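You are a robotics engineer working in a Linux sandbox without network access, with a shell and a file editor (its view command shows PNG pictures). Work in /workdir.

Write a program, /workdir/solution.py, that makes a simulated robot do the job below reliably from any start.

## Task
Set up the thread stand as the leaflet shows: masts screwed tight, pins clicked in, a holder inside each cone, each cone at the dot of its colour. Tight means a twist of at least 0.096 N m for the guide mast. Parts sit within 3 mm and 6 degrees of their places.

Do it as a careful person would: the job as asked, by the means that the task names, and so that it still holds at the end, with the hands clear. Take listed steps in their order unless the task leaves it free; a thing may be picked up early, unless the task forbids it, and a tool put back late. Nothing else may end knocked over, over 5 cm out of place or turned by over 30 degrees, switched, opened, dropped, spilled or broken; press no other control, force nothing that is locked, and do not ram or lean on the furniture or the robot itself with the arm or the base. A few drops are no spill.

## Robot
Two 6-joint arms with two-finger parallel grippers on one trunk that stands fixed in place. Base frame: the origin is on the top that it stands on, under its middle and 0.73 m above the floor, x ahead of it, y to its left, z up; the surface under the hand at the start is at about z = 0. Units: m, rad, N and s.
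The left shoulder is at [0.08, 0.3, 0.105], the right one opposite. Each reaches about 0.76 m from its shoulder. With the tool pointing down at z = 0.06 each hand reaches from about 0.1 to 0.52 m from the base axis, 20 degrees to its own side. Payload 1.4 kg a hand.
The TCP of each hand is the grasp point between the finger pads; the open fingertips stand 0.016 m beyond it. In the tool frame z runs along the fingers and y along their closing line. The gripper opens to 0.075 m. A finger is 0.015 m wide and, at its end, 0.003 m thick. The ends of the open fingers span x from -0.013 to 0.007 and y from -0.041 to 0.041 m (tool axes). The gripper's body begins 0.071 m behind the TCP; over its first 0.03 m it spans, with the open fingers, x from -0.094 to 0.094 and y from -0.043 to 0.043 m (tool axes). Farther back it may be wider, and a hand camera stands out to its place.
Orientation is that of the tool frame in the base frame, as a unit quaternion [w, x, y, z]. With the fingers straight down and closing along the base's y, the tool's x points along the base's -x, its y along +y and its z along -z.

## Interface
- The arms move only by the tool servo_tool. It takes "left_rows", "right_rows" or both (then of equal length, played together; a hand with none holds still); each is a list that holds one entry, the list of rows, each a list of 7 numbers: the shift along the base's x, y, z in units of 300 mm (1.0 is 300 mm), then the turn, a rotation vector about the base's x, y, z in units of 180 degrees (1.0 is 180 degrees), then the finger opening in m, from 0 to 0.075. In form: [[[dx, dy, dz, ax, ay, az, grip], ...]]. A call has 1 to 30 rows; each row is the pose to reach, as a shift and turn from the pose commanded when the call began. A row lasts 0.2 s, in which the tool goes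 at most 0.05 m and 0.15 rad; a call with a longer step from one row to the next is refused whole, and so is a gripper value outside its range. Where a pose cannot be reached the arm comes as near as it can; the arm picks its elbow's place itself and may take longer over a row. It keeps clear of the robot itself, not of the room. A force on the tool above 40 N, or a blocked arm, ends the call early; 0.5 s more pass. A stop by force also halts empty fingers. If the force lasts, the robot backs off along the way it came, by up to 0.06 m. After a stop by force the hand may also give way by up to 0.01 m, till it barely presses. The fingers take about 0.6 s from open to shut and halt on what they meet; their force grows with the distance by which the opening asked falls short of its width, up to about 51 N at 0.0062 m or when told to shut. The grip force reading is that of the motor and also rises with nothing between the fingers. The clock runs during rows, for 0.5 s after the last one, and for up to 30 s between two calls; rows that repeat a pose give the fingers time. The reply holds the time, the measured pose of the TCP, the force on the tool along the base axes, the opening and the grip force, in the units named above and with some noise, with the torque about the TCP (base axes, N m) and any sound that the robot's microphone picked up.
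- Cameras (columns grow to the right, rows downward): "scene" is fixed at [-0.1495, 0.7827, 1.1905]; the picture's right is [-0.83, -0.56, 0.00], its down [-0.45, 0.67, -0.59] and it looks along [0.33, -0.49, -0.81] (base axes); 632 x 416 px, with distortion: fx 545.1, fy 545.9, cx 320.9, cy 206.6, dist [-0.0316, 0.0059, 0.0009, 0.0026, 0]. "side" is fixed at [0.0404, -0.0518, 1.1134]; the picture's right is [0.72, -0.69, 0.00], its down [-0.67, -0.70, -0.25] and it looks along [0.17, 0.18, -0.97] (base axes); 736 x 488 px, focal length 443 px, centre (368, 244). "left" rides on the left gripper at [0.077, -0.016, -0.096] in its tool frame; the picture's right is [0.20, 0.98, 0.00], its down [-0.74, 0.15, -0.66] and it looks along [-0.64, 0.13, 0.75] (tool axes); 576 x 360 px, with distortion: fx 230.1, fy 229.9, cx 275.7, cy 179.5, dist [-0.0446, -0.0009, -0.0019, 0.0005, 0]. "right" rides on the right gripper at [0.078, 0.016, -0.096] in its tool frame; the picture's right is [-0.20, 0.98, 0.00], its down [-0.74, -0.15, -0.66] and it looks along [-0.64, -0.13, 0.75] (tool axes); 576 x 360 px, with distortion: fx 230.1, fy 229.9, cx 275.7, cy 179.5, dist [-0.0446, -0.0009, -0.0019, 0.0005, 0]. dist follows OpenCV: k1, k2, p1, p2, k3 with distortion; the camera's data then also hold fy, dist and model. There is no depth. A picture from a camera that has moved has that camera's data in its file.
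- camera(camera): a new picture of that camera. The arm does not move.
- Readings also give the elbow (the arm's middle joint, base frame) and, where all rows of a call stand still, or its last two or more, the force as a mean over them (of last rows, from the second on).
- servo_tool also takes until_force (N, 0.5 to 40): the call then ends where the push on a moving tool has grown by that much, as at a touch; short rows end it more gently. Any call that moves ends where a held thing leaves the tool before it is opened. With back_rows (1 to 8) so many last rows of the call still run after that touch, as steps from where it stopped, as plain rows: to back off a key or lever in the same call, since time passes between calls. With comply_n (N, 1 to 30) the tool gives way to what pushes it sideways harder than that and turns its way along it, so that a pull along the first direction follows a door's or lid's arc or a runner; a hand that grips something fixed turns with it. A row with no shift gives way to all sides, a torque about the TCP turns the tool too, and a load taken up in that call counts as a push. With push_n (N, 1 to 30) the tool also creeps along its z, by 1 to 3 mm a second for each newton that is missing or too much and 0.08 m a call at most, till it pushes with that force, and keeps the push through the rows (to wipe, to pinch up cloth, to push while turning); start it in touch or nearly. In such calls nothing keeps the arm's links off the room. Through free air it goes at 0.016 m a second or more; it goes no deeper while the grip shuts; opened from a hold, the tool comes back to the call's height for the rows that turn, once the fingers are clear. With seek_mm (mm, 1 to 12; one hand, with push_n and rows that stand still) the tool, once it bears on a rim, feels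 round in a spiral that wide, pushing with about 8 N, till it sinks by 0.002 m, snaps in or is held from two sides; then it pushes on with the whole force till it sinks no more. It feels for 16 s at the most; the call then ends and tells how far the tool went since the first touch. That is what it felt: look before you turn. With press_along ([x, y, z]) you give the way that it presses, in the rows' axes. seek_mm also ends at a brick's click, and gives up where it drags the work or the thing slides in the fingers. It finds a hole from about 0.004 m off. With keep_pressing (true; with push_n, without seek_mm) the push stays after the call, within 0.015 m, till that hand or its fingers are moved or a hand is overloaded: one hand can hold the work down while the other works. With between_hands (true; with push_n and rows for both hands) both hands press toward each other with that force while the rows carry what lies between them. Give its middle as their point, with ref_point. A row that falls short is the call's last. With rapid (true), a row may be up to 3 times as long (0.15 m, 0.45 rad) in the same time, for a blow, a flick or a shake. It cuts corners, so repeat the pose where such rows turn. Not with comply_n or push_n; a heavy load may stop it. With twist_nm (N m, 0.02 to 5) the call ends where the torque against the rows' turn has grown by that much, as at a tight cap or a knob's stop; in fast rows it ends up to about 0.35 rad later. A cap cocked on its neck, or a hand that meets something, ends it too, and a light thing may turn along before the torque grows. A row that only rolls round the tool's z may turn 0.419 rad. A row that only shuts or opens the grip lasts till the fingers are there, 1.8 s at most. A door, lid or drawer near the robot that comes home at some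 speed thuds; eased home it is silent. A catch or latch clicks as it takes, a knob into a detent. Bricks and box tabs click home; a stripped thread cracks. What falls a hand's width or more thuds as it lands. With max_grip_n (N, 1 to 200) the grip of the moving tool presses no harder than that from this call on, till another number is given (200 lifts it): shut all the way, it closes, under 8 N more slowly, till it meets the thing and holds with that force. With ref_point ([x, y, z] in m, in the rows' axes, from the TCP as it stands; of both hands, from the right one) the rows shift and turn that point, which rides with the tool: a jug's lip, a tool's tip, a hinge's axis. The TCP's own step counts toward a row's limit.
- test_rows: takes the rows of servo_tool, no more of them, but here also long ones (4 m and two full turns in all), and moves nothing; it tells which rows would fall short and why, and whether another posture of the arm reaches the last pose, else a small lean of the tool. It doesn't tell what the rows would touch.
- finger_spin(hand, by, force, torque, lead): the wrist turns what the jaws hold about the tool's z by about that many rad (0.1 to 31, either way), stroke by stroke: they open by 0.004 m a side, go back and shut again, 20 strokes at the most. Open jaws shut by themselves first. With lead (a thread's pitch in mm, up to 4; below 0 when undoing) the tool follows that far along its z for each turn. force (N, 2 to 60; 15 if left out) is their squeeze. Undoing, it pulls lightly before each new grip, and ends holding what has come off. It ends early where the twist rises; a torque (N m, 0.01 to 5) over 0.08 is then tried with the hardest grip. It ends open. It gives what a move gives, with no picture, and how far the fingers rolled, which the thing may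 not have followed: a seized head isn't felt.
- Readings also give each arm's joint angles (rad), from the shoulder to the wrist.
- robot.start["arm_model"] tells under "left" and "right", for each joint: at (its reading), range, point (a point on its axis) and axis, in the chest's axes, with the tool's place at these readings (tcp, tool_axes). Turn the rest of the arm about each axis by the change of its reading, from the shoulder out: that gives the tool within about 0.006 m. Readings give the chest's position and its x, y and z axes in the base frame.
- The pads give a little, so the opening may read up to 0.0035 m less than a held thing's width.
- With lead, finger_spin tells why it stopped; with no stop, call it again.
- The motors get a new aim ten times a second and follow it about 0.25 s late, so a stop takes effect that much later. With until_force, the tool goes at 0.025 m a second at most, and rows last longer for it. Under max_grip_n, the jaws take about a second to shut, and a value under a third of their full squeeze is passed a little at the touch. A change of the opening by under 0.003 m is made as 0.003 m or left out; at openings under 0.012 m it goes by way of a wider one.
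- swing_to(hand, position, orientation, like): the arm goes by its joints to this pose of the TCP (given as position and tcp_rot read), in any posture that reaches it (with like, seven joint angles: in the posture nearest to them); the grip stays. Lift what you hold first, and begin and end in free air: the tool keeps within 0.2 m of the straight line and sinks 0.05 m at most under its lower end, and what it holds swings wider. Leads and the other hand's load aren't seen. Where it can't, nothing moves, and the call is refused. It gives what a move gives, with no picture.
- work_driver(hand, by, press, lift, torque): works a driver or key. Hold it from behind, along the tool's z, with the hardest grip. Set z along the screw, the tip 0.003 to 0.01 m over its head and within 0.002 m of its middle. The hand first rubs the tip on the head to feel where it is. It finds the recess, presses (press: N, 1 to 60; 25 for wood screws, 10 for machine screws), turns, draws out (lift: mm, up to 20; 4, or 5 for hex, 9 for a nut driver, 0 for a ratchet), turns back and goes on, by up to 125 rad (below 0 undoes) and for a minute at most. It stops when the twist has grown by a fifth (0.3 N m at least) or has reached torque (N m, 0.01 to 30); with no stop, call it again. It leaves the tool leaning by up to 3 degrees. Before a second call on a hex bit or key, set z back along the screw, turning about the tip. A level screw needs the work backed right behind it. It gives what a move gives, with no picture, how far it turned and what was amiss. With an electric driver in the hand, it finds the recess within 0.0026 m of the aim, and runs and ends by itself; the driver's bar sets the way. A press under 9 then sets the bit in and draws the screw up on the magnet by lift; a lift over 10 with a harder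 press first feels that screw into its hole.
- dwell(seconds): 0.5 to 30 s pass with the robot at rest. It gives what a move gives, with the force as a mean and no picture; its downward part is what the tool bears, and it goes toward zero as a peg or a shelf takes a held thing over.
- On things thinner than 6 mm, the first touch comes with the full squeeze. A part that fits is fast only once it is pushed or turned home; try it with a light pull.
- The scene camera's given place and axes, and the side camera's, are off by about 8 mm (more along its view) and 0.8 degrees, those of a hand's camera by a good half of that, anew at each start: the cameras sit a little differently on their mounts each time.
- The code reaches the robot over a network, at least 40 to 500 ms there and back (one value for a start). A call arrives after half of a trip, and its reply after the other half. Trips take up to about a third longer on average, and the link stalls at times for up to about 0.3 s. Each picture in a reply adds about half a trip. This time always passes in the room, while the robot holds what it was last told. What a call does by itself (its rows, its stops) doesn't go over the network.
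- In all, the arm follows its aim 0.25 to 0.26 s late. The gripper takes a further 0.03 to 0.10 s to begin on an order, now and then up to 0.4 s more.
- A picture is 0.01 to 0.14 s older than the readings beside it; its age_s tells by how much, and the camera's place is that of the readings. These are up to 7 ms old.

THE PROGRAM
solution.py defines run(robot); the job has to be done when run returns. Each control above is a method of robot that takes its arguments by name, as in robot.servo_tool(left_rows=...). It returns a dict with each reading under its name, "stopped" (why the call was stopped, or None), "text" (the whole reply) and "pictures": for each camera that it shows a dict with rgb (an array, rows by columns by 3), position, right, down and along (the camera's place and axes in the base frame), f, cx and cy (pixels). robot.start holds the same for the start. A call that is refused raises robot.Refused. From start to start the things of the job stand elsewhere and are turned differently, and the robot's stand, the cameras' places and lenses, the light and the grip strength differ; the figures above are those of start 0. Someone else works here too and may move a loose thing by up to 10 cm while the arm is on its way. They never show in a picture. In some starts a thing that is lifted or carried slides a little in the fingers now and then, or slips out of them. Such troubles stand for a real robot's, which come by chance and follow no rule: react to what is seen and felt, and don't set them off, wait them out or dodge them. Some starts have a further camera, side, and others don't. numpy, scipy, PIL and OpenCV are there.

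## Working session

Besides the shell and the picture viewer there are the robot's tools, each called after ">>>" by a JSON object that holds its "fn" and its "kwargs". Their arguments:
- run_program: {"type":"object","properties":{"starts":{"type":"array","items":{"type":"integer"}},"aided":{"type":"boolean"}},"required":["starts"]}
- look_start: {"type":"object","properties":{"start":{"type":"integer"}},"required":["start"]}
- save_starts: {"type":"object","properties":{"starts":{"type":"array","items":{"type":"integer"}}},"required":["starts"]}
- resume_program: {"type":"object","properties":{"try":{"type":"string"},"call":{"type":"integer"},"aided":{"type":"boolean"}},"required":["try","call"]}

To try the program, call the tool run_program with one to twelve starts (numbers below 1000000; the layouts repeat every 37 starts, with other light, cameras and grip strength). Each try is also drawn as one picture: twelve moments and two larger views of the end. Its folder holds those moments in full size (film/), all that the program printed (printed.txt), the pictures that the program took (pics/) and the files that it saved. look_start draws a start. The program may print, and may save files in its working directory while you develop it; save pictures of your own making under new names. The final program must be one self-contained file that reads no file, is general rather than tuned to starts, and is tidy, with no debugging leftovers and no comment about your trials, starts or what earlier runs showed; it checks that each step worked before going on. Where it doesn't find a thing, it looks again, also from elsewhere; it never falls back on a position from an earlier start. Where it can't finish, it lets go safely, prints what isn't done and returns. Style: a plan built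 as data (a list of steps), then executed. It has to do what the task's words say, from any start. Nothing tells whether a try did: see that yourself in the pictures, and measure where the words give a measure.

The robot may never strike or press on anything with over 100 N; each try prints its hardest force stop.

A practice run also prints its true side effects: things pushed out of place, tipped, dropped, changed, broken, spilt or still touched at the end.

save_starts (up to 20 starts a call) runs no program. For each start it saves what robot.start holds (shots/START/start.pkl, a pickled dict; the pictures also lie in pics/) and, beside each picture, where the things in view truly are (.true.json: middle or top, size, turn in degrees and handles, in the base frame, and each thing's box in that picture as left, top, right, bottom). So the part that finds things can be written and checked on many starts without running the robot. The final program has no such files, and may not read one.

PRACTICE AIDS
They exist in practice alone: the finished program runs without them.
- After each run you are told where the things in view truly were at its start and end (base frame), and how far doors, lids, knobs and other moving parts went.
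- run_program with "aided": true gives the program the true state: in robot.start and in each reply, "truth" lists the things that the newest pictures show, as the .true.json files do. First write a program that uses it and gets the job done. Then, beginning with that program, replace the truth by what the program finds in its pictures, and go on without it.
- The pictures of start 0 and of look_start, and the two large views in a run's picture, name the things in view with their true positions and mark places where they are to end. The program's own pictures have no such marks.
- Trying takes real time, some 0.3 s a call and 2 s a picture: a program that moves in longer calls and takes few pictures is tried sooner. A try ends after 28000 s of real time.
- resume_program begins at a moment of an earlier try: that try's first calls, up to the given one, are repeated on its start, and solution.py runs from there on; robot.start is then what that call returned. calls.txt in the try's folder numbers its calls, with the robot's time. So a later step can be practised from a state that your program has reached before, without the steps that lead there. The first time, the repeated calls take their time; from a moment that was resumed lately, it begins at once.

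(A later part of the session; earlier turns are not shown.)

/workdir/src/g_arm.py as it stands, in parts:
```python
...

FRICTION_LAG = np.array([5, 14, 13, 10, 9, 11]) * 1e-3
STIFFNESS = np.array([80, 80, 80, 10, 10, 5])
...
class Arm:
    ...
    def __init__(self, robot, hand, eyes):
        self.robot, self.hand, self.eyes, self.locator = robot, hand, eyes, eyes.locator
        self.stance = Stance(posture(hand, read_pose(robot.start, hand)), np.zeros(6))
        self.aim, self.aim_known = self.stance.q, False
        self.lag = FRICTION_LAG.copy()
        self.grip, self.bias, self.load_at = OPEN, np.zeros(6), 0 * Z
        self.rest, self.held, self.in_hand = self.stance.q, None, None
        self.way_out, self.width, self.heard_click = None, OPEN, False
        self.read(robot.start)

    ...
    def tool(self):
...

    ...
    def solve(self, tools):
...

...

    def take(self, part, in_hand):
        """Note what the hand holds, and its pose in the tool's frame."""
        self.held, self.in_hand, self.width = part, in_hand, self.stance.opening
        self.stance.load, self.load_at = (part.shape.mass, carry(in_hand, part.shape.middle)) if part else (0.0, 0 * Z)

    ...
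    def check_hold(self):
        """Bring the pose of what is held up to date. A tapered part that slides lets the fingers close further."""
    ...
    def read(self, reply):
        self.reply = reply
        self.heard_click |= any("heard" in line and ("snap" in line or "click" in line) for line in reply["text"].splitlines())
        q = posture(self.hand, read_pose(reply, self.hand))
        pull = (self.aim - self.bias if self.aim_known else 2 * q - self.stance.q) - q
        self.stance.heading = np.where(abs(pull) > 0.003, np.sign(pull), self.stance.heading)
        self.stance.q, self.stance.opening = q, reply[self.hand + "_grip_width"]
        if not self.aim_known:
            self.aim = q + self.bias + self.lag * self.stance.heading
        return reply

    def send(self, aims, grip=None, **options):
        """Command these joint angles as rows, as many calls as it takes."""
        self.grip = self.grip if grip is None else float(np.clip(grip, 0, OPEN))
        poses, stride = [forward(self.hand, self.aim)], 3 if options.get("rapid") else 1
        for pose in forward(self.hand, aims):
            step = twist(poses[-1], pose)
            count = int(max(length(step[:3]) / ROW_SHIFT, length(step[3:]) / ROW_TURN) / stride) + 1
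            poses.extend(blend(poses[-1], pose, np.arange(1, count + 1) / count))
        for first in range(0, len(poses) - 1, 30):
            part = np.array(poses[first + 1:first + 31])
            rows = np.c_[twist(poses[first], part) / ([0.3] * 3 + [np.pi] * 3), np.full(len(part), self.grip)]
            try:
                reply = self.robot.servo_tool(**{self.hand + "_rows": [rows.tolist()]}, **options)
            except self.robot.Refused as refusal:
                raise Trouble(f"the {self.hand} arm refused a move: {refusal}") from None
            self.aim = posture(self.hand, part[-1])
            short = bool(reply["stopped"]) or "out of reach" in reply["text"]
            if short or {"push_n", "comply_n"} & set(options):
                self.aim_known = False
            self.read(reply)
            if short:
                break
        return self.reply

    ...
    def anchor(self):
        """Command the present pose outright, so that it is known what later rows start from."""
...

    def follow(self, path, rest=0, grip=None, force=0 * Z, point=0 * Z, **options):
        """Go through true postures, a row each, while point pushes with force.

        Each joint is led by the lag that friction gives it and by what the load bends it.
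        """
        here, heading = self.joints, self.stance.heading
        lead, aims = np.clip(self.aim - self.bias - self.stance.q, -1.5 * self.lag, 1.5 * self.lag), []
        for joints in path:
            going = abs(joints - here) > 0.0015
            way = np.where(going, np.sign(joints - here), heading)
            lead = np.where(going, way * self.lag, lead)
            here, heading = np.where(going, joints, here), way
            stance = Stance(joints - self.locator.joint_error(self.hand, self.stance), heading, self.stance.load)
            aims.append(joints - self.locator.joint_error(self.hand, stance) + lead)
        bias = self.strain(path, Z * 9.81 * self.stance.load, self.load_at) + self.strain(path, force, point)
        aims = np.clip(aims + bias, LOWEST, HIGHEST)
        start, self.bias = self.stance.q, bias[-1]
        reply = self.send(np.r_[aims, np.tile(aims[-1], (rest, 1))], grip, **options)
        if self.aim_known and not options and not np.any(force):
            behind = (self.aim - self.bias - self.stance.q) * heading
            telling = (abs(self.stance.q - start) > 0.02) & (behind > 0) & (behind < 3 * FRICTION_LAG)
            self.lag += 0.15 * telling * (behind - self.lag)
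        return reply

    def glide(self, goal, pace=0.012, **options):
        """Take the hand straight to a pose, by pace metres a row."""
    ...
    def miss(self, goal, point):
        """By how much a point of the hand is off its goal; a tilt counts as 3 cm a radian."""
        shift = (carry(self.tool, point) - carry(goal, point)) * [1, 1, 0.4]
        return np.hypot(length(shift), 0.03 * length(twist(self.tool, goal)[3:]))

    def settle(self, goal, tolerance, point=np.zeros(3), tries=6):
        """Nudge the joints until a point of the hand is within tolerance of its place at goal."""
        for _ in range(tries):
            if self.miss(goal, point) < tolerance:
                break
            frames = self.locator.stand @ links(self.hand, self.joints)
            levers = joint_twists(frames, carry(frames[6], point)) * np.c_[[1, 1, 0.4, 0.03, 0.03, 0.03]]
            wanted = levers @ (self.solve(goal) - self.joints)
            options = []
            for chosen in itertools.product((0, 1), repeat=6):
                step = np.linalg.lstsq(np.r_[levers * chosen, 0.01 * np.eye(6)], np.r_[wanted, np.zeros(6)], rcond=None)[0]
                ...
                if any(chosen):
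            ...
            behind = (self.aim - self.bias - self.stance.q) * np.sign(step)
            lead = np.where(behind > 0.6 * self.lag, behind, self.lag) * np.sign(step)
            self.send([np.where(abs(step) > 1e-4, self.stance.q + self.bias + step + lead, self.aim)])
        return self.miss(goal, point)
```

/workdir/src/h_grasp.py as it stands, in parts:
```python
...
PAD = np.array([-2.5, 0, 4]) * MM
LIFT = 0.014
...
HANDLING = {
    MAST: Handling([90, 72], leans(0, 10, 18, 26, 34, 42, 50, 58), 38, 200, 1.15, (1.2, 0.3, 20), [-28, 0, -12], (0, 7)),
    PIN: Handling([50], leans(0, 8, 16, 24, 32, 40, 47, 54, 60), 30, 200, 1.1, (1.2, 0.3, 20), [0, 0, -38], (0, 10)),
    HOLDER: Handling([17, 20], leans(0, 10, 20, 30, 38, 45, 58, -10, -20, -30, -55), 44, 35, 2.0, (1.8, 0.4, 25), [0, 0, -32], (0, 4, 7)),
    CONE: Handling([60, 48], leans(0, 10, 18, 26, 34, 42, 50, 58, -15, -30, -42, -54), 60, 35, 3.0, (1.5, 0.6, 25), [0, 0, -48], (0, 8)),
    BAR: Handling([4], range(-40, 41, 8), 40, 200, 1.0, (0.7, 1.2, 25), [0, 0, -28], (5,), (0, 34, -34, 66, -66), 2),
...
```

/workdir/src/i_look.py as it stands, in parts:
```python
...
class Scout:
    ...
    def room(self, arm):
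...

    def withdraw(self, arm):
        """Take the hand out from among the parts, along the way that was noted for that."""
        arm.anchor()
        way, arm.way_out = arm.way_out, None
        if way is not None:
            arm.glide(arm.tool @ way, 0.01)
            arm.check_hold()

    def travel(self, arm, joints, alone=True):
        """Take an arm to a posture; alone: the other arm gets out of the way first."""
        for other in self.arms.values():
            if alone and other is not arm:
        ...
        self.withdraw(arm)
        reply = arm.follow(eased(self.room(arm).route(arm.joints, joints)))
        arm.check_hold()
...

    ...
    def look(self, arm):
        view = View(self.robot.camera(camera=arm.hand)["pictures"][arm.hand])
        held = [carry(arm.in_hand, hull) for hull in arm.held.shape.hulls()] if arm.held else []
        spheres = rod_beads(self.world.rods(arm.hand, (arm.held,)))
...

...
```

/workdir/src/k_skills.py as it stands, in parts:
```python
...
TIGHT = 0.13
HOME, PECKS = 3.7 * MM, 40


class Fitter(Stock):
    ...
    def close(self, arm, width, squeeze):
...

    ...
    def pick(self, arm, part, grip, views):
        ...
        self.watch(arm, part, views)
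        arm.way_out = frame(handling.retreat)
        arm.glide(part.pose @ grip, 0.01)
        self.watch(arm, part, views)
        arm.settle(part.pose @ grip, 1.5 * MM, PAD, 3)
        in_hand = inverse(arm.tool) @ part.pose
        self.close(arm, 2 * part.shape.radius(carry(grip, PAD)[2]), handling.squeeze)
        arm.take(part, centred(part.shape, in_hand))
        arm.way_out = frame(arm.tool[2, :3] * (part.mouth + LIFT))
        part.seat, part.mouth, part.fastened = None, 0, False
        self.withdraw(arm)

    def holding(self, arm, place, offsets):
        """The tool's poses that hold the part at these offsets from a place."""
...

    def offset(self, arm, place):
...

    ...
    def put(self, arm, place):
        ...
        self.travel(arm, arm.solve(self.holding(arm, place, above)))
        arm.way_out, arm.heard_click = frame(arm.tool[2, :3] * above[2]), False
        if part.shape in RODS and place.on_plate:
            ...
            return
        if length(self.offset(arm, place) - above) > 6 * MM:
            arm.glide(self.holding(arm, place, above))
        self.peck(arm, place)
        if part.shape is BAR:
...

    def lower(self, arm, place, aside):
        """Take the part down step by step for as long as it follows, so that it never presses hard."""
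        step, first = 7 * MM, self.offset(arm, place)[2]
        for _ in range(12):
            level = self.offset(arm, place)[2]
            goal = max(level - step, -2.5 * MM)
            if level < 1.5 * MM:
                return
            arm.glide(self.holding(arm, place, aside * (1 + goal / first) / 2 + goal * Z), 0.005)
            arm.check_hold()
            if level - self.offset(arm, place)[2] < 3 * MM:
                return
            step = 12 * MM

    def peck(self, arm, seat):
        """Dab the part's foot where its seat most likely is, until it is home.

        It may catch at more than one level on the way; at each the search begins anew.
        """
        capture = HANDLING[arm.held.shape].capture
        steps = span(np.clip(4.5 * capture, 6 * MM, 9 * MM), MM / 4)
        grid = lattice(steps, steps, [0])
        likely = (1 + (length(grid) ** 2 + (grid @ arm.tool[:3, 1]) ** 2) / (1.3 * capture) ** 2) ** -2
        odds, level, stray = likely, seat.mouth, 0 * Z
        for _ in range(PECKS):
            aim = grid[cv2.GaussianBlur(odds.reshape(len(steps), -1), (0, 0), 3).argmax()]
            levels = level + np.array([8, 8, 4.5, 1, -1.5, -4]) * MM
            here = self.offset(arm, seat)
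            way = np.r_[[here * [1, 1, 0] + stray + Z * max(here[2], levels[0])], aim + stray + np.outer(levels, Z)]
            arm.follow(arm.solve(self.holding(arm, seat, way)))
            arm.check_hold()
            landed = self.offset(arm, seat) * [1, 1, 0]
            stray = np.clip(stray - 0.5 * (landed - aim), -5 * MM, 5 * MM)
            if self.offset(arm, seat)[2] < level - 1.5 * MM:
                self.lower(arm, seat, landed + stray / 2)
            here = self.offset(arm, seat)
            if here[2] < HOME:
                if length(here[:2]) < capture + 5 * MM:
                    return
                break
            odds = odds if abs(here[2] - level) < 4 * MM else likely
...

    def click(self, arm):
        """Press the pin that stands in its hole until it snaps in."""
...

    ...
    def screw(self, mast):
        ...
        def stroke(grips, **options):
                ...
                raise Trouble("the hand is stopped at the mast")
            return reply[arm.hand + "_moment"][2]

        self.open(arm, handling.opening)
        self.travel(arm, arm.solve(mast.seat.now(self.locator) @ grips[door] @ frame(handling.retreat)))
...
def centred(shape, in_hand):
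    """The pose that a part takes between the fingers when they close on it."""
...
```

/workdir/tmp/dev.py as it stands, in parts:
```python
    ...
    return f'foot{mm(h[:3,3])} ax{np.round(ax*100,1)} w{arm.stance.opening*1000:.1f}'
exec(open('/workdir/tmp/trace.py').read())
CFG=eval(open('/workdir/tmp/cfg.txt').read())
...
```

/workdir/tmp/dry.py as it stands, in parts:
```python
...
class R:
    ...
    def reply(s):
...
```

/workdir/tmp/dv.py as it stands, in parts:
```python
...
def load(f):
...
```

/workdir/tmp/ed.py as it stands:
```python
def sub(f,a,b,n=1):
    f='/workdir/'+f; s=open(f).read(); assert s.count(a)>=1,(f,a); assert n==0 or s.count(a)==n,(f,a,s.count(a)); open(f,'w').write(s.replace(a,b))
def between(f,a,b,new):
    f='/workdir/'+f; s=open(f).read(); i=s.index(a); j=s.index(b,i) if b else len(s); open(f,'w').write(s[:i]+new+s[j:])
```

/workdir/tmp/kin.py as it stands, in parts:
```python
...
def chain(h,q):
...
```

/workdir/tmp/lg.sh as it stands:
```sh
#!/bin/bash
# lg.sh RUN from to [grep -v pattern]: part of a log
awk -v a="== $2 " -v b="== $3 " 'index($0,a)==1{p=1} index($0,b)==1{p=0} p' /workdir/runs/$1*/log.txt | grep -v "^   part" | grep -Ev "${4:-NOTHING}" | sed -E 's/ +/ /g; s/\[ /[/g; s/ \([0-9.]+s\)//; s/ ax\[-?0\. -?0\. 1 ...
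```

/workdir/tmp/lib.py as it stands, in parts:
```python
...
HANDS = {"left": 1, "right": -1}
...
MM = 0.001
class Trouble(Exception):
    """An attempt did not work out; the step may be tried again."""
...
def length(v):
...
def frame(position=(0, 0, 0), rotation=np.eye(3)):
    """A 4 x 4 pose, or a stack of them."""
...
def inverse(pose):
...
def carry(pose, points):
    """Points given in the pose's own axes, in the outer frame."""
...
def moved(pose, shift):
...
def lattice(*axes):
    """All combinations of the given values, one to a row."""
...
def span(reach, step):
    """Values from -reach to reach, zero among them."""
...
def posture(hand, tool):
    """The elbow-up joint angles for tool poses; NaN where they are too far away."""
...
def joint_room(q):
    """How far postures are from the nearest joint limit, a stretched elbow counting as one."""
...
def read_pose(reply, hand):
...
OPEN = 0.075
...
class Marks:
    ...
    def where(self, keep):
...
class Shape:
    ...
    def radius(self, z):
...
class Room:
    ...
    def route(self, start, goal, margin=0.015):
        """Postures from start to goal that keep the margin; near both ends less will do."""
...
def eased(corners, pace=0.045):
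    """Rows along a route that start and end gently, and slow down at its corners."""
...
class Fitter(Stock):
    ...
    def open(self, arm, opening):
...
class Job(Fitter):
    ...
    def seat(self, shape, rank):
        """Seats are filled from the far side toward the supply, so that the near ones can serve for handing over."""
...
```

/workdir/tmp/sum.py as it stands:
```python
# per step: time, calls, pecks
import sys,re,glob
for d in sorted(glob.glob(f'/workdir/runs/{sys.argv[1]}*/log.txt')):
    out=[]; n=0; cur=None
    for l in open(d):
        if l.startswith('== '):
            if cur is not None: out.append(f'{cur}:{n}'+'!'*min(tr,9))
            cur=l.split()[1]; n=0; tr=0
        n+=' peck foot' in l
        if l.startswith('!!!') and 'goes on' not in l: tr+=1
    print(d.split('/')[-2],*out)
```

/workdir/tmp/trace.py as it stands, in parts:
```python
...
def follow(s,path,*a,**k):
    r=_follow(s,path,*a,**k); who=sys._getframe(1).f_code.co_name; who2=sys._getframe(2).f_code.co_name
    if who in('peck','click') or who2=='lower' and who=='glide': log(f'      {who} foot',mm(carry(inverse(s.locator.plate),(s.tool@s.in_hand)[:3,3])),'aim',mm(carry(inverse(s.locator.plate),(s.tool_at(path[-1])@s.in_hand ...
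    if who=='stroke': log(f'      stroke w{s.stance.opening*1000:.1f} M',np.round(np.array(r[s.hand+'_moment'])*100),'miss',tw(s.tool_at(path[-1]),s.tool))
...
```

>>> {"fn": "resume_program", "kwargs": {"try": "032_start50", "call": 339}}

```text
start 50: the program ran to its end; ended at 1080 s after 154 calls; force stops 0; side effects: none; picture: runs/034_start50/film.png
truly, at the start (base frame, m): thread stand base middle [0.29, 0.09, 0.025], turned -90.0 degrees; cone holder middle [0.255, -0.165, 0.023], turned -173.0 degrees; thread cone middle [0.514, 0.374, 0.052], turned 93.0 degrees; cone holder middle [0.104, -0.131, 0.014], turned -89.0 degrees; thread cone middle [0.224, 0.438, 0.052], turned -92.0 degrees; cone holder middle [0.192, -0.283, 0.023], turned -11.0 degrees; thread cone middle [0.269, 0.325, 0.052], turned 127.0 degrees; cone holder middle [0.319, -0.177, 0.023], turned 103.0 degrees; thread cone middle [0.501, 0.501, 0.052], turned -137.0 degrees; cone holder middle [0.347, -0.233, 0.023], turned 146.0 degrees; thread cone middle [0.35, 0.405, 0.052], turned -90.0 degrees; thread guide bar middle [0.41, 0.09, 0.021], turned -90.0 degrees; spool pin middle [0.44, -0.135, 0.043], turned -90.0 degrees; spool pin middle [0.44, -0.18, 0.043], turned -90.0 degrees; spool pin middle [0.44, -0.225, 0.043], turned -90.0 degrees; spool pin middle [0.44, -0.27, 0.043], turned -90.0 degrees
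truly, at the end (base frame, m): thread stand base middle [0.29, 0.09, 0.025], turned -90.0 degrees; cone holder middle [0.255, -0.165, 0.023], turned -173.0 degrees; thread cone middle [0.514, 0.374, 0.052], turned 93.0 degrees; cone holder middle [0.104, -0.131, 0.014], turned -89.0 degrees; thread cone middle [0.224, 0.438, 0.052], turned -92.0 degrees; cone holder middle [0.192, -0.283, 0.023], turned -11.0 degrees; thread cone middle [0.269, 0.325, 0.052], turned 127.0 degrees; cone holder middle [0.319, -0.177, 0.023], turned 103.0 degrees; thread cone middle [0.501, 0.501, 0.052], turned -137.0 degrees; thread cone middle [0.35, 0.405, 0.052], turned -90.0 degrees; thread guide bar middle [0.41, 0.09, 0.021], turned -90.0 degrees; spool pin middle [0.278, 0.226, 0.049], turned -1.0 degrees; spool pin middle [0.278, 0.158, 0.049], turned -91.0 degrees; spool pin middle [0.278, 0.09, 0.049], turned -75.0 degrees; spool pin middle [0.278, 0.022, 0.049], turned -135.0 degrees; spool pin middle [0.278, -0.046, 0.05], turned -60.0 degrees
```

```bash
cd /workdir/tmp && cat > a4.py <<'E'
from dv import *
O=pickle.load(open(sorted(glob.glob('/workdir/runs/0*/out.pkl'))[-1],'rb'))
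for h in HANDS:
    R=[o for o in O if o[0]==h]; pl=np.array([o[1] for o in R]); n=np.array([o[2] for o in R]); want,mv,beh,cr=(np.array([o[k] for o in R])*1000 for k in(3,4,5,6))
    for j in range(6):
        ok=abs(mv[:,j])>8; s=np.sign(mv[:,j]); b=beh[:,j]*s; f=lambda m:'%5.1f±%3.1f'%(b[m&ok].mean(),b[m&ok].std()) if (m&ok).sum()>1 else '    -    '
        v=abs(want[:,j])/n
        print(h[0],j,'+',f(s>0),'-',f(s<0),'| v<4',f(v<4),'4-12',f((v>4)&(v<12)),'>12',f(v>12),'| pl+',*['%5.1f'%b[ok&(pl==k)&(s>0)].mean() for k in range(3)],'pl-',*['%5.1f'%b[ok&(pl==k)&(s<0)].mean() for k in range(3)],'creep %.1f±%.1f'%(np.nanmean((cr[:,j]*s)[ok]),np.nanstd((cr[:,j]*s)[ok])))
E
python3 a4.py 2>/dev/null
```

```text
l 0 +   1.3±3.6 -  10.6±3.8 | v<4   3.6±5.7 4-12   6.2±4.7 >12   7.4±6.4 | pl+   0.2   2.0   1.8 pl-  13.5   9.3   9.0 creep 1.4±2.3
l 1 +   9.9±3.0 -  10.6±5.2 | v<4  11.7±3.1 4-12  10.8±3.5 >12   8.5±4.8 | pl+   7.8  10.4  12.5 pl-   6.0  10.7  16.1 creep 0.7±1.5
l 2 +  12.7±2.6 -  17.5±4.8 | v<4  13.4±3.4 4-12  15.0±3.9 >12  16.4±5.3 | pl+  11.5  12.4  14.7 pl-  15.5  18.2  18.4 creep 1.0±1.3
l 3 +  14.9±4.8 -  17.8±4.3 | v<4  13.1±2.6 4-12  14.5±4.0 >12  18.3±4.8 | pl+  15.9  13.7  15.2 pl-  16.4  17.4  19.7 creep 3.1±3.6
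l 4 +  12.1±4.0 -  10.1±3.3 | v<4   7.5±3.4 4-12  10.1±2.0 >12  14.1±3.2 | pl+  12.2  11.5  12.6 pl-   9.3  11.2   9.9 creep 3.9±2.8
l 5 +  12.4±3.2 -   4.8±5.6 | v<4   3.0±4.8 4-12  10.3±3.2 >12  11.7±5.7 | pl+  12.2  11.8  13.5 pl-   1.7   6.9   5.9 creep 3.5±4.7
r 0 +   3.9±2.5 -   7.1±2.0 | v<4   4.4±2.9 4-12   6.8±2.3 >12   5.1±2.7 | pl+   4.4   4.6   2.5 pl-   7.2   7.5   6.6 creep 1.1±1.5
r 1 +  12.3±2.8 -  11.7±4.3 | v<4  11.4±4.6 4-12  13.5±2.3 >12  10.7±3.6 | pl+  10.6  11.6  14.3 pl-  10.8   7.6  15.8 creep 0.6±1.1
r 2 +  11.1±4.0 -  18.0±3.2 | v<4  12.8±6.0 4-12  14.2±4.7 >12  16.6±3.9 | pl+  12.6  11.7   9.5 pl-  18.4  17.9  17.6 creep 1.1±1.5
r 3 +  16.6±5.0 -  15.8±2.4 | v<4  13.0±2.2 4-12  14.9±2.3 >12  18.6±4.0 | pl+  16.3  17.2  16.3 pl-  14.2  15.8  17.6 creep 3.4±3.9
r 4 +  14.7±2.7 -  11.9±4.5 | v<4  11.1±2.9 4-12  12.3±2.7 >12  16.0±4.5 | pl+  14.8  15.0  14.3 pl-  15.2   9.2  10.4 creep 2.7±3.4
r 5 +  15.0±3.5 -  12.1±3.1 | v<4  11.6±3.2 4-12  12.6±2.2 >12  16.1±3.5 | pl+  16.0  12.9  15.7 pl-  11.4  12.7  11.7 creep 2.2±2.3
```

```bash
cd /workdir; cat start0/pics/000_left.json | cut -c1-500; echo; tmp/lg.sh 032_start62 7 8 | head -50 | cut -c1-130; tail -30 runs/032_start62/printed.txt | head -5
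```

```text
{"position": [0.3189, 0.2783, 0.2192], "right": [-0.2091, 0.9779, -0.0101], "down": [0.7488, 0.1668, 0.6416], "along": [0.629, 0.1267, -0.767], "f": 230.1, "cx": 275.7, "cy": 179.5, "fy": 229.9, "dist": [-0.0446, -0.0009, -0.0019, 0.0005, 0], "model": "radial", "age_s": 0.026}

== 7 click a pin in (5 of 5) call 376 t922 real 2006 cpu 118
 first_leg -> right lean 0 at [0. 0. 50.] to [284.7 14.6 19. ] goal
 [376 t922] pick right pin[435.8 -260.3 9. ] s0.55
 v51 r t932 eye [466 -188 196] doubt 3>2.9 plate 0/0 mat 111/151 
 watch -> pin[436. -261.1 9. ] s0.55
 v52 r t935 eye [470 -188 159] doubt 3>3.0 plate 0/0 mat 93/132 
 watch -> pin[436.8 -258.5 9. ] s0.55
 settle -> 1.3
 close -> w 6.7 of 8.0
 pick -> foot[-4.3 0. 52.5] ax[2.1 -0. -100. ] w6.7
 [386 t942] put right
 ! r 954.5 stopped in row 15 (right hand): the held thing left the tool; the commanded pose is now the measured one ['heard: thud'
!!! click a pin in (5 of 5): the pin has slipped out of the fingers
 [388 t954] lose pin[324.7 66.5 100.1] ax[-7. -36. 93.] s0.55
 v53 r t960 eye [227 -108 256] doubt 2>1.8 plate 127/150 mat 100/164 
 v54 r t966 eye [126 137 211] doubt 2>1.6 plate 196/226 mat 160/206 
 v55 l t983 eye [365 303 281] doubt 2>2.1 plate 162/195 mat 108/137 
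 [398 t983] add pin[351.9 -4.4 27. ] s0.59
 first_leg -> left lean 66 at [0. 0. 50.] to [284.9 14.6 19. ] goal
 [398 t983] inspect pin[351.9 -4.4 27. ] s0.59
 v56 l t987 eye [386 131 203] doubt 2>2.0 plate 121/155 mat 84/175 
 v57 l t996 eye [207 18 219] doubt 2>1.6 plate 154/200 mat 99/194 
 refind -> True pin[366. 8.6 9. ] s0.59
 inspect -> 2 pin[366. 8.6 9. ] s1.00
 first_leg -> left lean 0 at [0. 0. 50.] to [284.9 14.4 19. ] goal
 [403 t996] pick left pin[366. 8.6 9. ] s1.00
 v58 l t1001 eye [343 -70 204] doubt 2>1.7 plate 159/180 mat 122/145 
 watch -> pin[359.5 9.6 27. ] s1.00
 v59 l t1004 eye [336 -73 174] doubt 2>1.6 plate 142/160 mat 120/129 
 watch -> pin[359.7 9.4 27. ] s1.00
 settle -> 1.0
!!! click a pin in (5 of 5): the fingers did not close on the part
 first_leg -> left lean 54 at [4. 7. 55.9] to [284.7 14.3 19. ] goal
 [411 t1010] inspect pin[359.7 9.4 27. ] s1.00
 v60 l t1015 eye [270 -16 233] doubt 1>1.7 plate 31/35 mat 193/242 
 v61 l t1019 eye [354 165 199] doubt 2>2.0 plate 21/24 mat 136/209 
 refind -> True pin[351.7 7.3 27. ] s1.00
 inspect -> 2 pin[351.7 7.3 27. ] s1.00
 first_leg -> left lean 54 at [4. 7. 55.9] to [284.5 14.4 19. ] goal
 [415 t1019] pick left pin[351.7 7.3 27. ] s1.00
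 v62 l t1026 eye [414 171 99] doubt 2>2.3 plate 55/98 mat 43/168 
 watch -> pin[351.7 7.3 27. ] s1.00
 v63 l t1028 eye [398 144 73] doubt 2>2.0 plate 65/104 mat 57/160 
 watch -> pin[353.2 7.8 27. ] s1.00
 settle -> 3.3
!!! click a pin in (5 of 5): the fingers did not close on the part
 first_leg -> left lean 54 at [4. 7. 55.9] to [284.4 14.4 19. ] goal
 [426 t1036] inspect pin[353.2 7.8 27. ] s1.00
 v64 l t1042 eye [310 145 201] doubt 2>1.8 plate 38/41 mat 142/248 
 v65 l t1048 eye [371 -49 230] doubt 2>1.9 plate 133/163 mat 75/161 
t768 click a pin in (1 of 5): the pin does not find its seat
t954 click a pin in (5 of 5): the pin has slipped out of the fingers
t1007 click a pin in (5 of 5): the fingers did not close on the part
t1034 click a pin in (5 of 5): the fingers did not close on the part
t1060 click a pin in (5 of 5): the fingers did not close on the part
```

```bash
cd /workdir/tmp && python3 sv.py 032_start62 2 1.15 53 54 55 57
```

```text
(no output)
```

View /workdir/tmp/m.png

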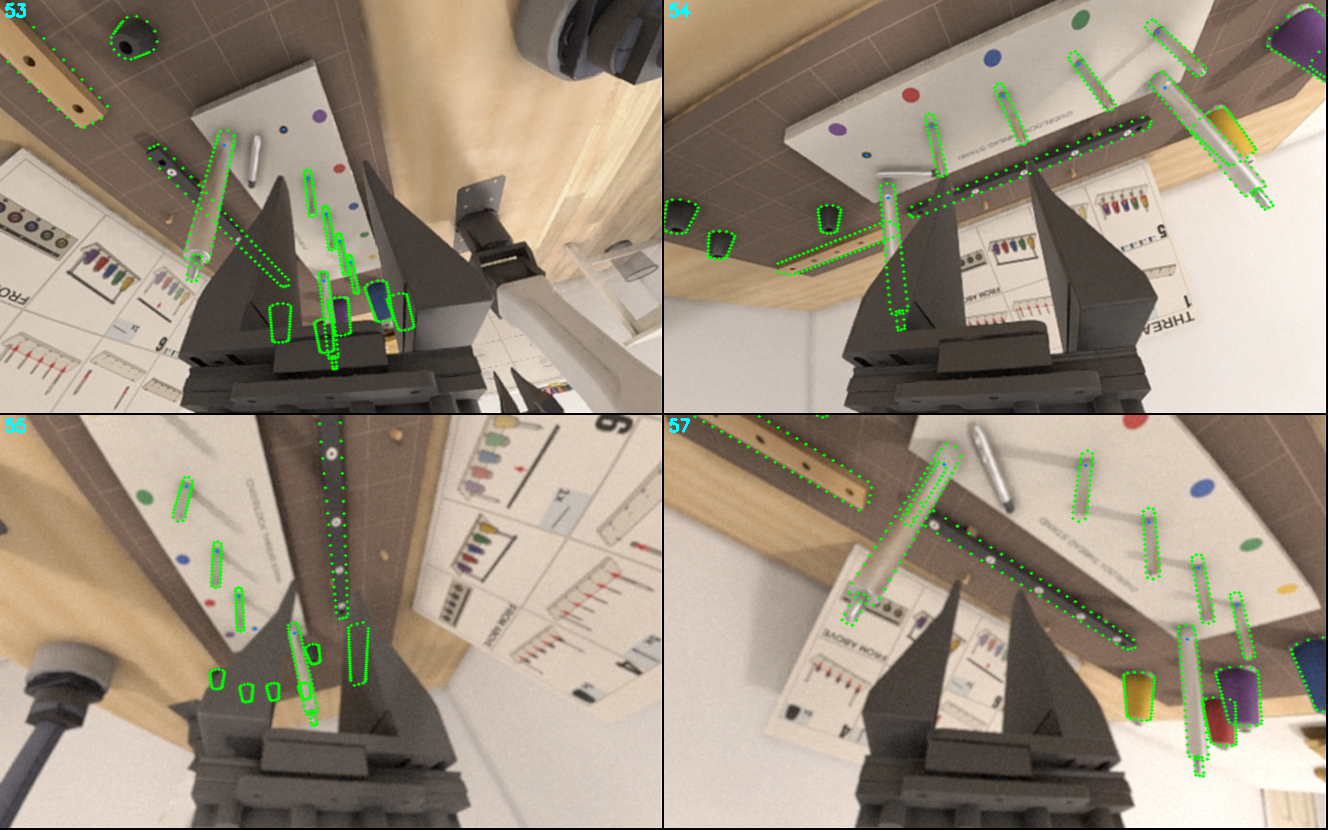

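```bash
cd /workdir/tmp && cp -r ../src /tmp/src_032 && cat > /tmp/p.py <<'E'
from ed import *
G='src/g_arm.py'
sub(G,'FRICTION_LAG = np.array([5, 14, 13, 10, 9, 11]) * 1e-3','FRICTION_LAG = np.array([5, 12, 14, 12, 10, 11]) * 1e-3')
sub(G,'        self.lag = FRICTION_LAG.copy()\n','        self.lags, self.lags_seen = np.tile(FRICTION_LAG, (2, 1)), np.zeros((2, 6))\n')
sub(G,'''    def take(self, part, in_hand):''','''    def lag(self, heading):
        """By how much each joint trails its aim when it goes that way."""
        return heading * np.where(heading > 0, *self.lags)

    def learn_lag(self, travelled):
        """Note how far the joints that have just moved freely were left behind."""
        behind = (self.aim - self.bias - self.stance.q) * np.sign(travelled)
        telling = (np.outer([1, -1], travelled) > 0.012) & (abs(behind - FRICTION_LAG) < 0.018)
        self.lags_seen += telling
        self.lags += telling * (behind - self.lags) / np.minimum(self.lags_seen + 2, 10)

    def take(self, part, in_hand):''')
between(G,'        q = posture(self.hand, read_pose(reply','    def send(','''        self.stance.opening = reply[self.hand + "_grip_width"]
        self.note(read_pose(reply, self.hand))
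        return reply

    def note(self, pose):
        """Take in the tool's pose as the motors count it."""
        q = posture(self.hand, pose)
        pull = (self.aim - self.bias if self.aim_known else 2 * q - self.stance.q) - q
        self.stance.q, self.stance.heading = q, np.where(abs(pull) > 0.003, np.sign(pull), self.stance.heading)
        if not self.aim_known:
            self.aim = q + self.bias + self.lag(self.stance.heading)

''')
sub(G,'''        here, heading = self.joints, self.stance.heading
        lead, aims = np.clip(self.aim - self.bias - self.stance.q, -1.5 * self.lag, 1.5 * self.lag), []
''','''        if not joint_room(np.asarray(path)).min() > -0.6:
            raise Trouble(f"the {self.hand} hand cannot reach that far")
        here, heading = self.joints, self.stance.heading
        lead, aims = np.clip(self.aim - self.bias - self.stance.q, -1.8 * FRICTION_LAG, 1.8 * FRICTION_LAG), []
''')
sub(G,'lead = np.where(going, way * self.lag, lead)','lead = np.where(going, self.lag(way), lead)')
between(G,'        if self.aim_known and not options and not np.any(force):','        return reply\n\n    def glide','''        if free and self.aim_known:
            self.learn_lag(self.stance.q - start)
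''')
sub(G,'def follow(self, path, rest=0, grip=None, force=0 * Z, point=0 * Z, **options):','def follow(self, path, rest=0, free=False, force=0 * Z, point=0 * Z, **options):')
sub(G,'''        Each joint is led by the lag that friction gives it and by what the load bends it.
''','''        Each joint is led by the lag that friction gives it and by what the load bends it.
        rest: rows of standing still at the end. free: nothing is touched on the way.
''')
sub(G,'(rest, 1))], grip, **options)','(rest, 1))], **options)')
sub(G,'''            lead = np.where(behind > 0.6 * self.lag, behind, self.lag) * np.sign(step)
            self.send([np.where(abs(step) > 1e-4, self.stance.q + self.bias + step + lead, self.aim)])''','''            lead = np.where(behind > 0.6 * abs(self.lag(np.sign(step))), behind * np.sign(step), self.lag(np.sign(step)))
            self.send([np.where(abs(step) > 1e-4, self.stance.q + self.bias + step + lead, self.aim)] * 2)''')
sub(G,'shift = (carry(self.tool, point) - carry(goal, point)) * [1, 1, 0.4]','shift = (carry(self.tool, point) - carry(goal, point)) * [1, 1, 0.6]')
sub(G,'np.c_[[1, 1, 0.4, 0.03, 0.03, 0.03]]','np.c_[[1, 1, 0.6, 0.03, 0.03, 0.03]]')
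sub(G,'self.way_out, self.width, self.heard_click = None, OPEN, False','self.way_out, self.clear_level, self.width, self.heard_click = None, None, OPEN, False')
I='src/i_look.py'
between(I,'    def withdraw(self','    def travel(','''    def withdraw(self, arm):
        """Take the hand out from among the parts: by the way, or up to the level, that was noted for that."""
        arm.anchor()
        way, level, arm.way_out, arm.clear_level = arm.way_out, arm.clear_level, None, None
        if way is not None:
            arm.glide(arm.tool @ way, 0.01)
        elif level is not None and level > arm.tool[2, 3] + 2 * MM:
            arm.glide(moved(arm.tool, Z * (level - arm.tool[2, 3])), 0.01)
        arm.check_hold()

''')
sub(I,'reply = arm.follow(eased(self.room(arm).route(arm.joints, joints)))','reply = arm.follow(eased(self.room(arm).route(arm.joints, joints)), rest=1, free=True)')
sub(I,'''        held = [carry(arm.in_hand, hull)''','''        arm.note(view.pose @ inverse(self.locator.mounts[arm.hand]))
        held = [carry(arm.in_hand, hull)''')
K='src/k_skills.py'
sub(K,'''        arm.glide(part.pose @ grip, 0.01)
''','''        arm.glide(part.pose @ grip, 0.008, rest=1)
''')
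between(K,'        in_hand = inverse(arm.tool) @ part.pose','        part.seat, part.mouth','''        self.close(arm, 2 * part.shape.radius(carry(grip, PAD)[2]), handling.squeeze)
        arm.take(part, centred(part.shape, inverse(arm.tool) @ part.pose))
        arm.way_out, arm.clear_level = None, arm.tool[2, 3] + part.mouth + LIFT
''')
sub(K,'arm.way_out, arm.heard_click = frame(arm.tool[2, :3] * above[2]), False','arm.clear_level, arm.heard_click = self.holding(arm, place, above)[2, 3], False')
sub(K,'''        if length(self.offset(arm, place) - above) > 6 * MM:
            arm.glide(self.holding(arm, place, above))
''','')
between(K,'    def lower(self','    def click(','''    def lower(self, arm, place, aside):
        """Take the part down step by step for as long as it follows, most gently at first."""
        goal = first = self.offset(arm, place)[2]
        for step in itertools.chain([4 * MM] * 2, itertools.repeat(9 * MM)):
            goal = max(goal - step, -BEARING)
            arm.glide(self.holding(arm, place, aside * (1 + max(goal, 0) / max(first, MM)) / 2 + goal * Z), step / 2.2)
            arm.check_hold()
            if goal == -BEARING or self.offset(arm, place)[2] - goal > step + MM:
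                return

    def dab(self, arm, seat, aim):
        """Lift the part and bring it slowly down to this offset from its seat; gives where it got to.

        Each joint comes from the same side every time, so that friction leaves the same miss.
        """
        here = self.offset(arm, seat)
        way = np.r_[[here + Z * max(aim[2] + DAB - here[2], 0)], aim + np.outer(np.linspace(DAB, 0, 8), Z)]
        lifted, *descent = arm.solve(self.holding(arm, seat, way))
        turns = descent[-1] - descent[0]
        run_up = np.where(abs(turns) > 0.004, np.sign(turns), [1, 1, 1, 1, -1, 1]) * np.maximum(RUN_UP - abs(turns), 0)
        arm.follow([lifted, *(descent[0] - np.outer([1, 1, 0.5], run_up)), *descent], rest=1)
        arm.check_hold()
        return self.offset(arm, seat)

    def peck(self, arm, seat):
        """Dab the part's foot where its seat most likely is, until it is home.

        Dabs in the air tell first how the arm misses. The part may catch at more than one level
        on its way; at each the search begins anew.
        """
        capture = HANDLING[arm.held.shape].capture
        steps = span(np.clip(4.5 * capture, 6 * MM, 9 * MM), MM / 4)
        grid = lattice(steps, steps, [0])
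        likely = (1 + (length(grid) ** 2 + (grid @ arm.tool[:3, 1]) ** 2) / (1.3 * capture) ** 2) ** -2
        odds, level, stray, hover = likely, seat.mouth, 0 * Z, Z * (seat.mouth + 4 * MM)
        arm.glide(self.holding(arm, seat, hover + Z * (LIFT - 4 * MM)))
        for gain in (1, 0.6, 0.5):
            miss = self.dab(arm, seat, hover + stray) - hover
            stray = np.clip(stray - gain * miss, -4 * MM, 4 * MM)
            if gain < 1 and length(miss[:2]) < MM:
                break
        for _ in range(PECKS):
            aim = grid[cv2.GaussianBlur(odds.reshape(len(steps), -1), (0, 0), 1 + capture / MM).argmax()]
            here = self.dab(arm, seat, aim + stray + Z * (level - 3.5 * MM))
            landed = here * [1, 1, 0]
            stray = np.clip(stray - 0.35 * (landed - aim), -5 * MM, 5 * MM)
            if here[2] < level - 1.7 * MM:
                self.lower(arm, seat, landed + stray * [1, 1, 0])
                here = self.offset(arm, seat)
            if here[2] < level - 8 * MM and length(here[:2]) > capture + 6 * MM:
                break
            if here[2] < HOME:
                return
            odds = odds if abs(here[2] - level) < 4 * MM else likely
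            odds, level = odds * (1 - 0.85 / (1 + (length(grid - landed) / capture) ** 6)), here[2]
        raise Trouble(f"the {arm.held.shape.name} does not find its seat")

''')
sub(K,'HOME, PECKS = 3.7 * MM, 40\n','''# A part is home within HOME of its seat's level, and is led BEARING below that. A dab comes down by DAB.
HOME, BEARING, DAB = 3.7 * MM, 4 * MM, 12 * MM
PECKS, RUN_UP = 24, 0.014
''')
sub(K,'''        arm.way_out = frame(handling.retreat)
        self.withdraw(arm)

    def screw''','''        arm.way_out = frame(handling.retreat)
        self.withdraw(arm)

    def screw''')
sub('src/h_grasp.py','-55), 44, 35, 2.0','-55), 44, 200, 2.0')
sub('tmp/trace.py',"if who in('peck','click') or","if who in('dab','click') or")
sub('tmp/sum.py',"n+=' peck foot' in l","n+=' peck foot' in l or ' dab foot' in l")
E
PYTHONPATH=. python3 /tmp/p.py; grep -n "\.lag\b" ../src/*.py tmp/*.py 2>/dev/null | cut -c1-140; grep -n "grip=" ../src/*.py | cut -c1-120
```

```text
../src/g_arm.py:93:            self.aim = q + self.bias + self.lag(self.stance.heading)
../src/g_arm.py:155:            lead = np.where(going, self.lag(way), lead)
../src/g_arm.py:197:            lead = np.where(behind > 0.6 * abs(self.lag(np.sign(step))), behind * np.sign(step), self.lag(np.sign(step))
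../src/g_arm.py:95:    def send(self, aims, grip=None, **options):
../src/g_arm.py:119:    def hold(self, rows, grip=None, **options):
```

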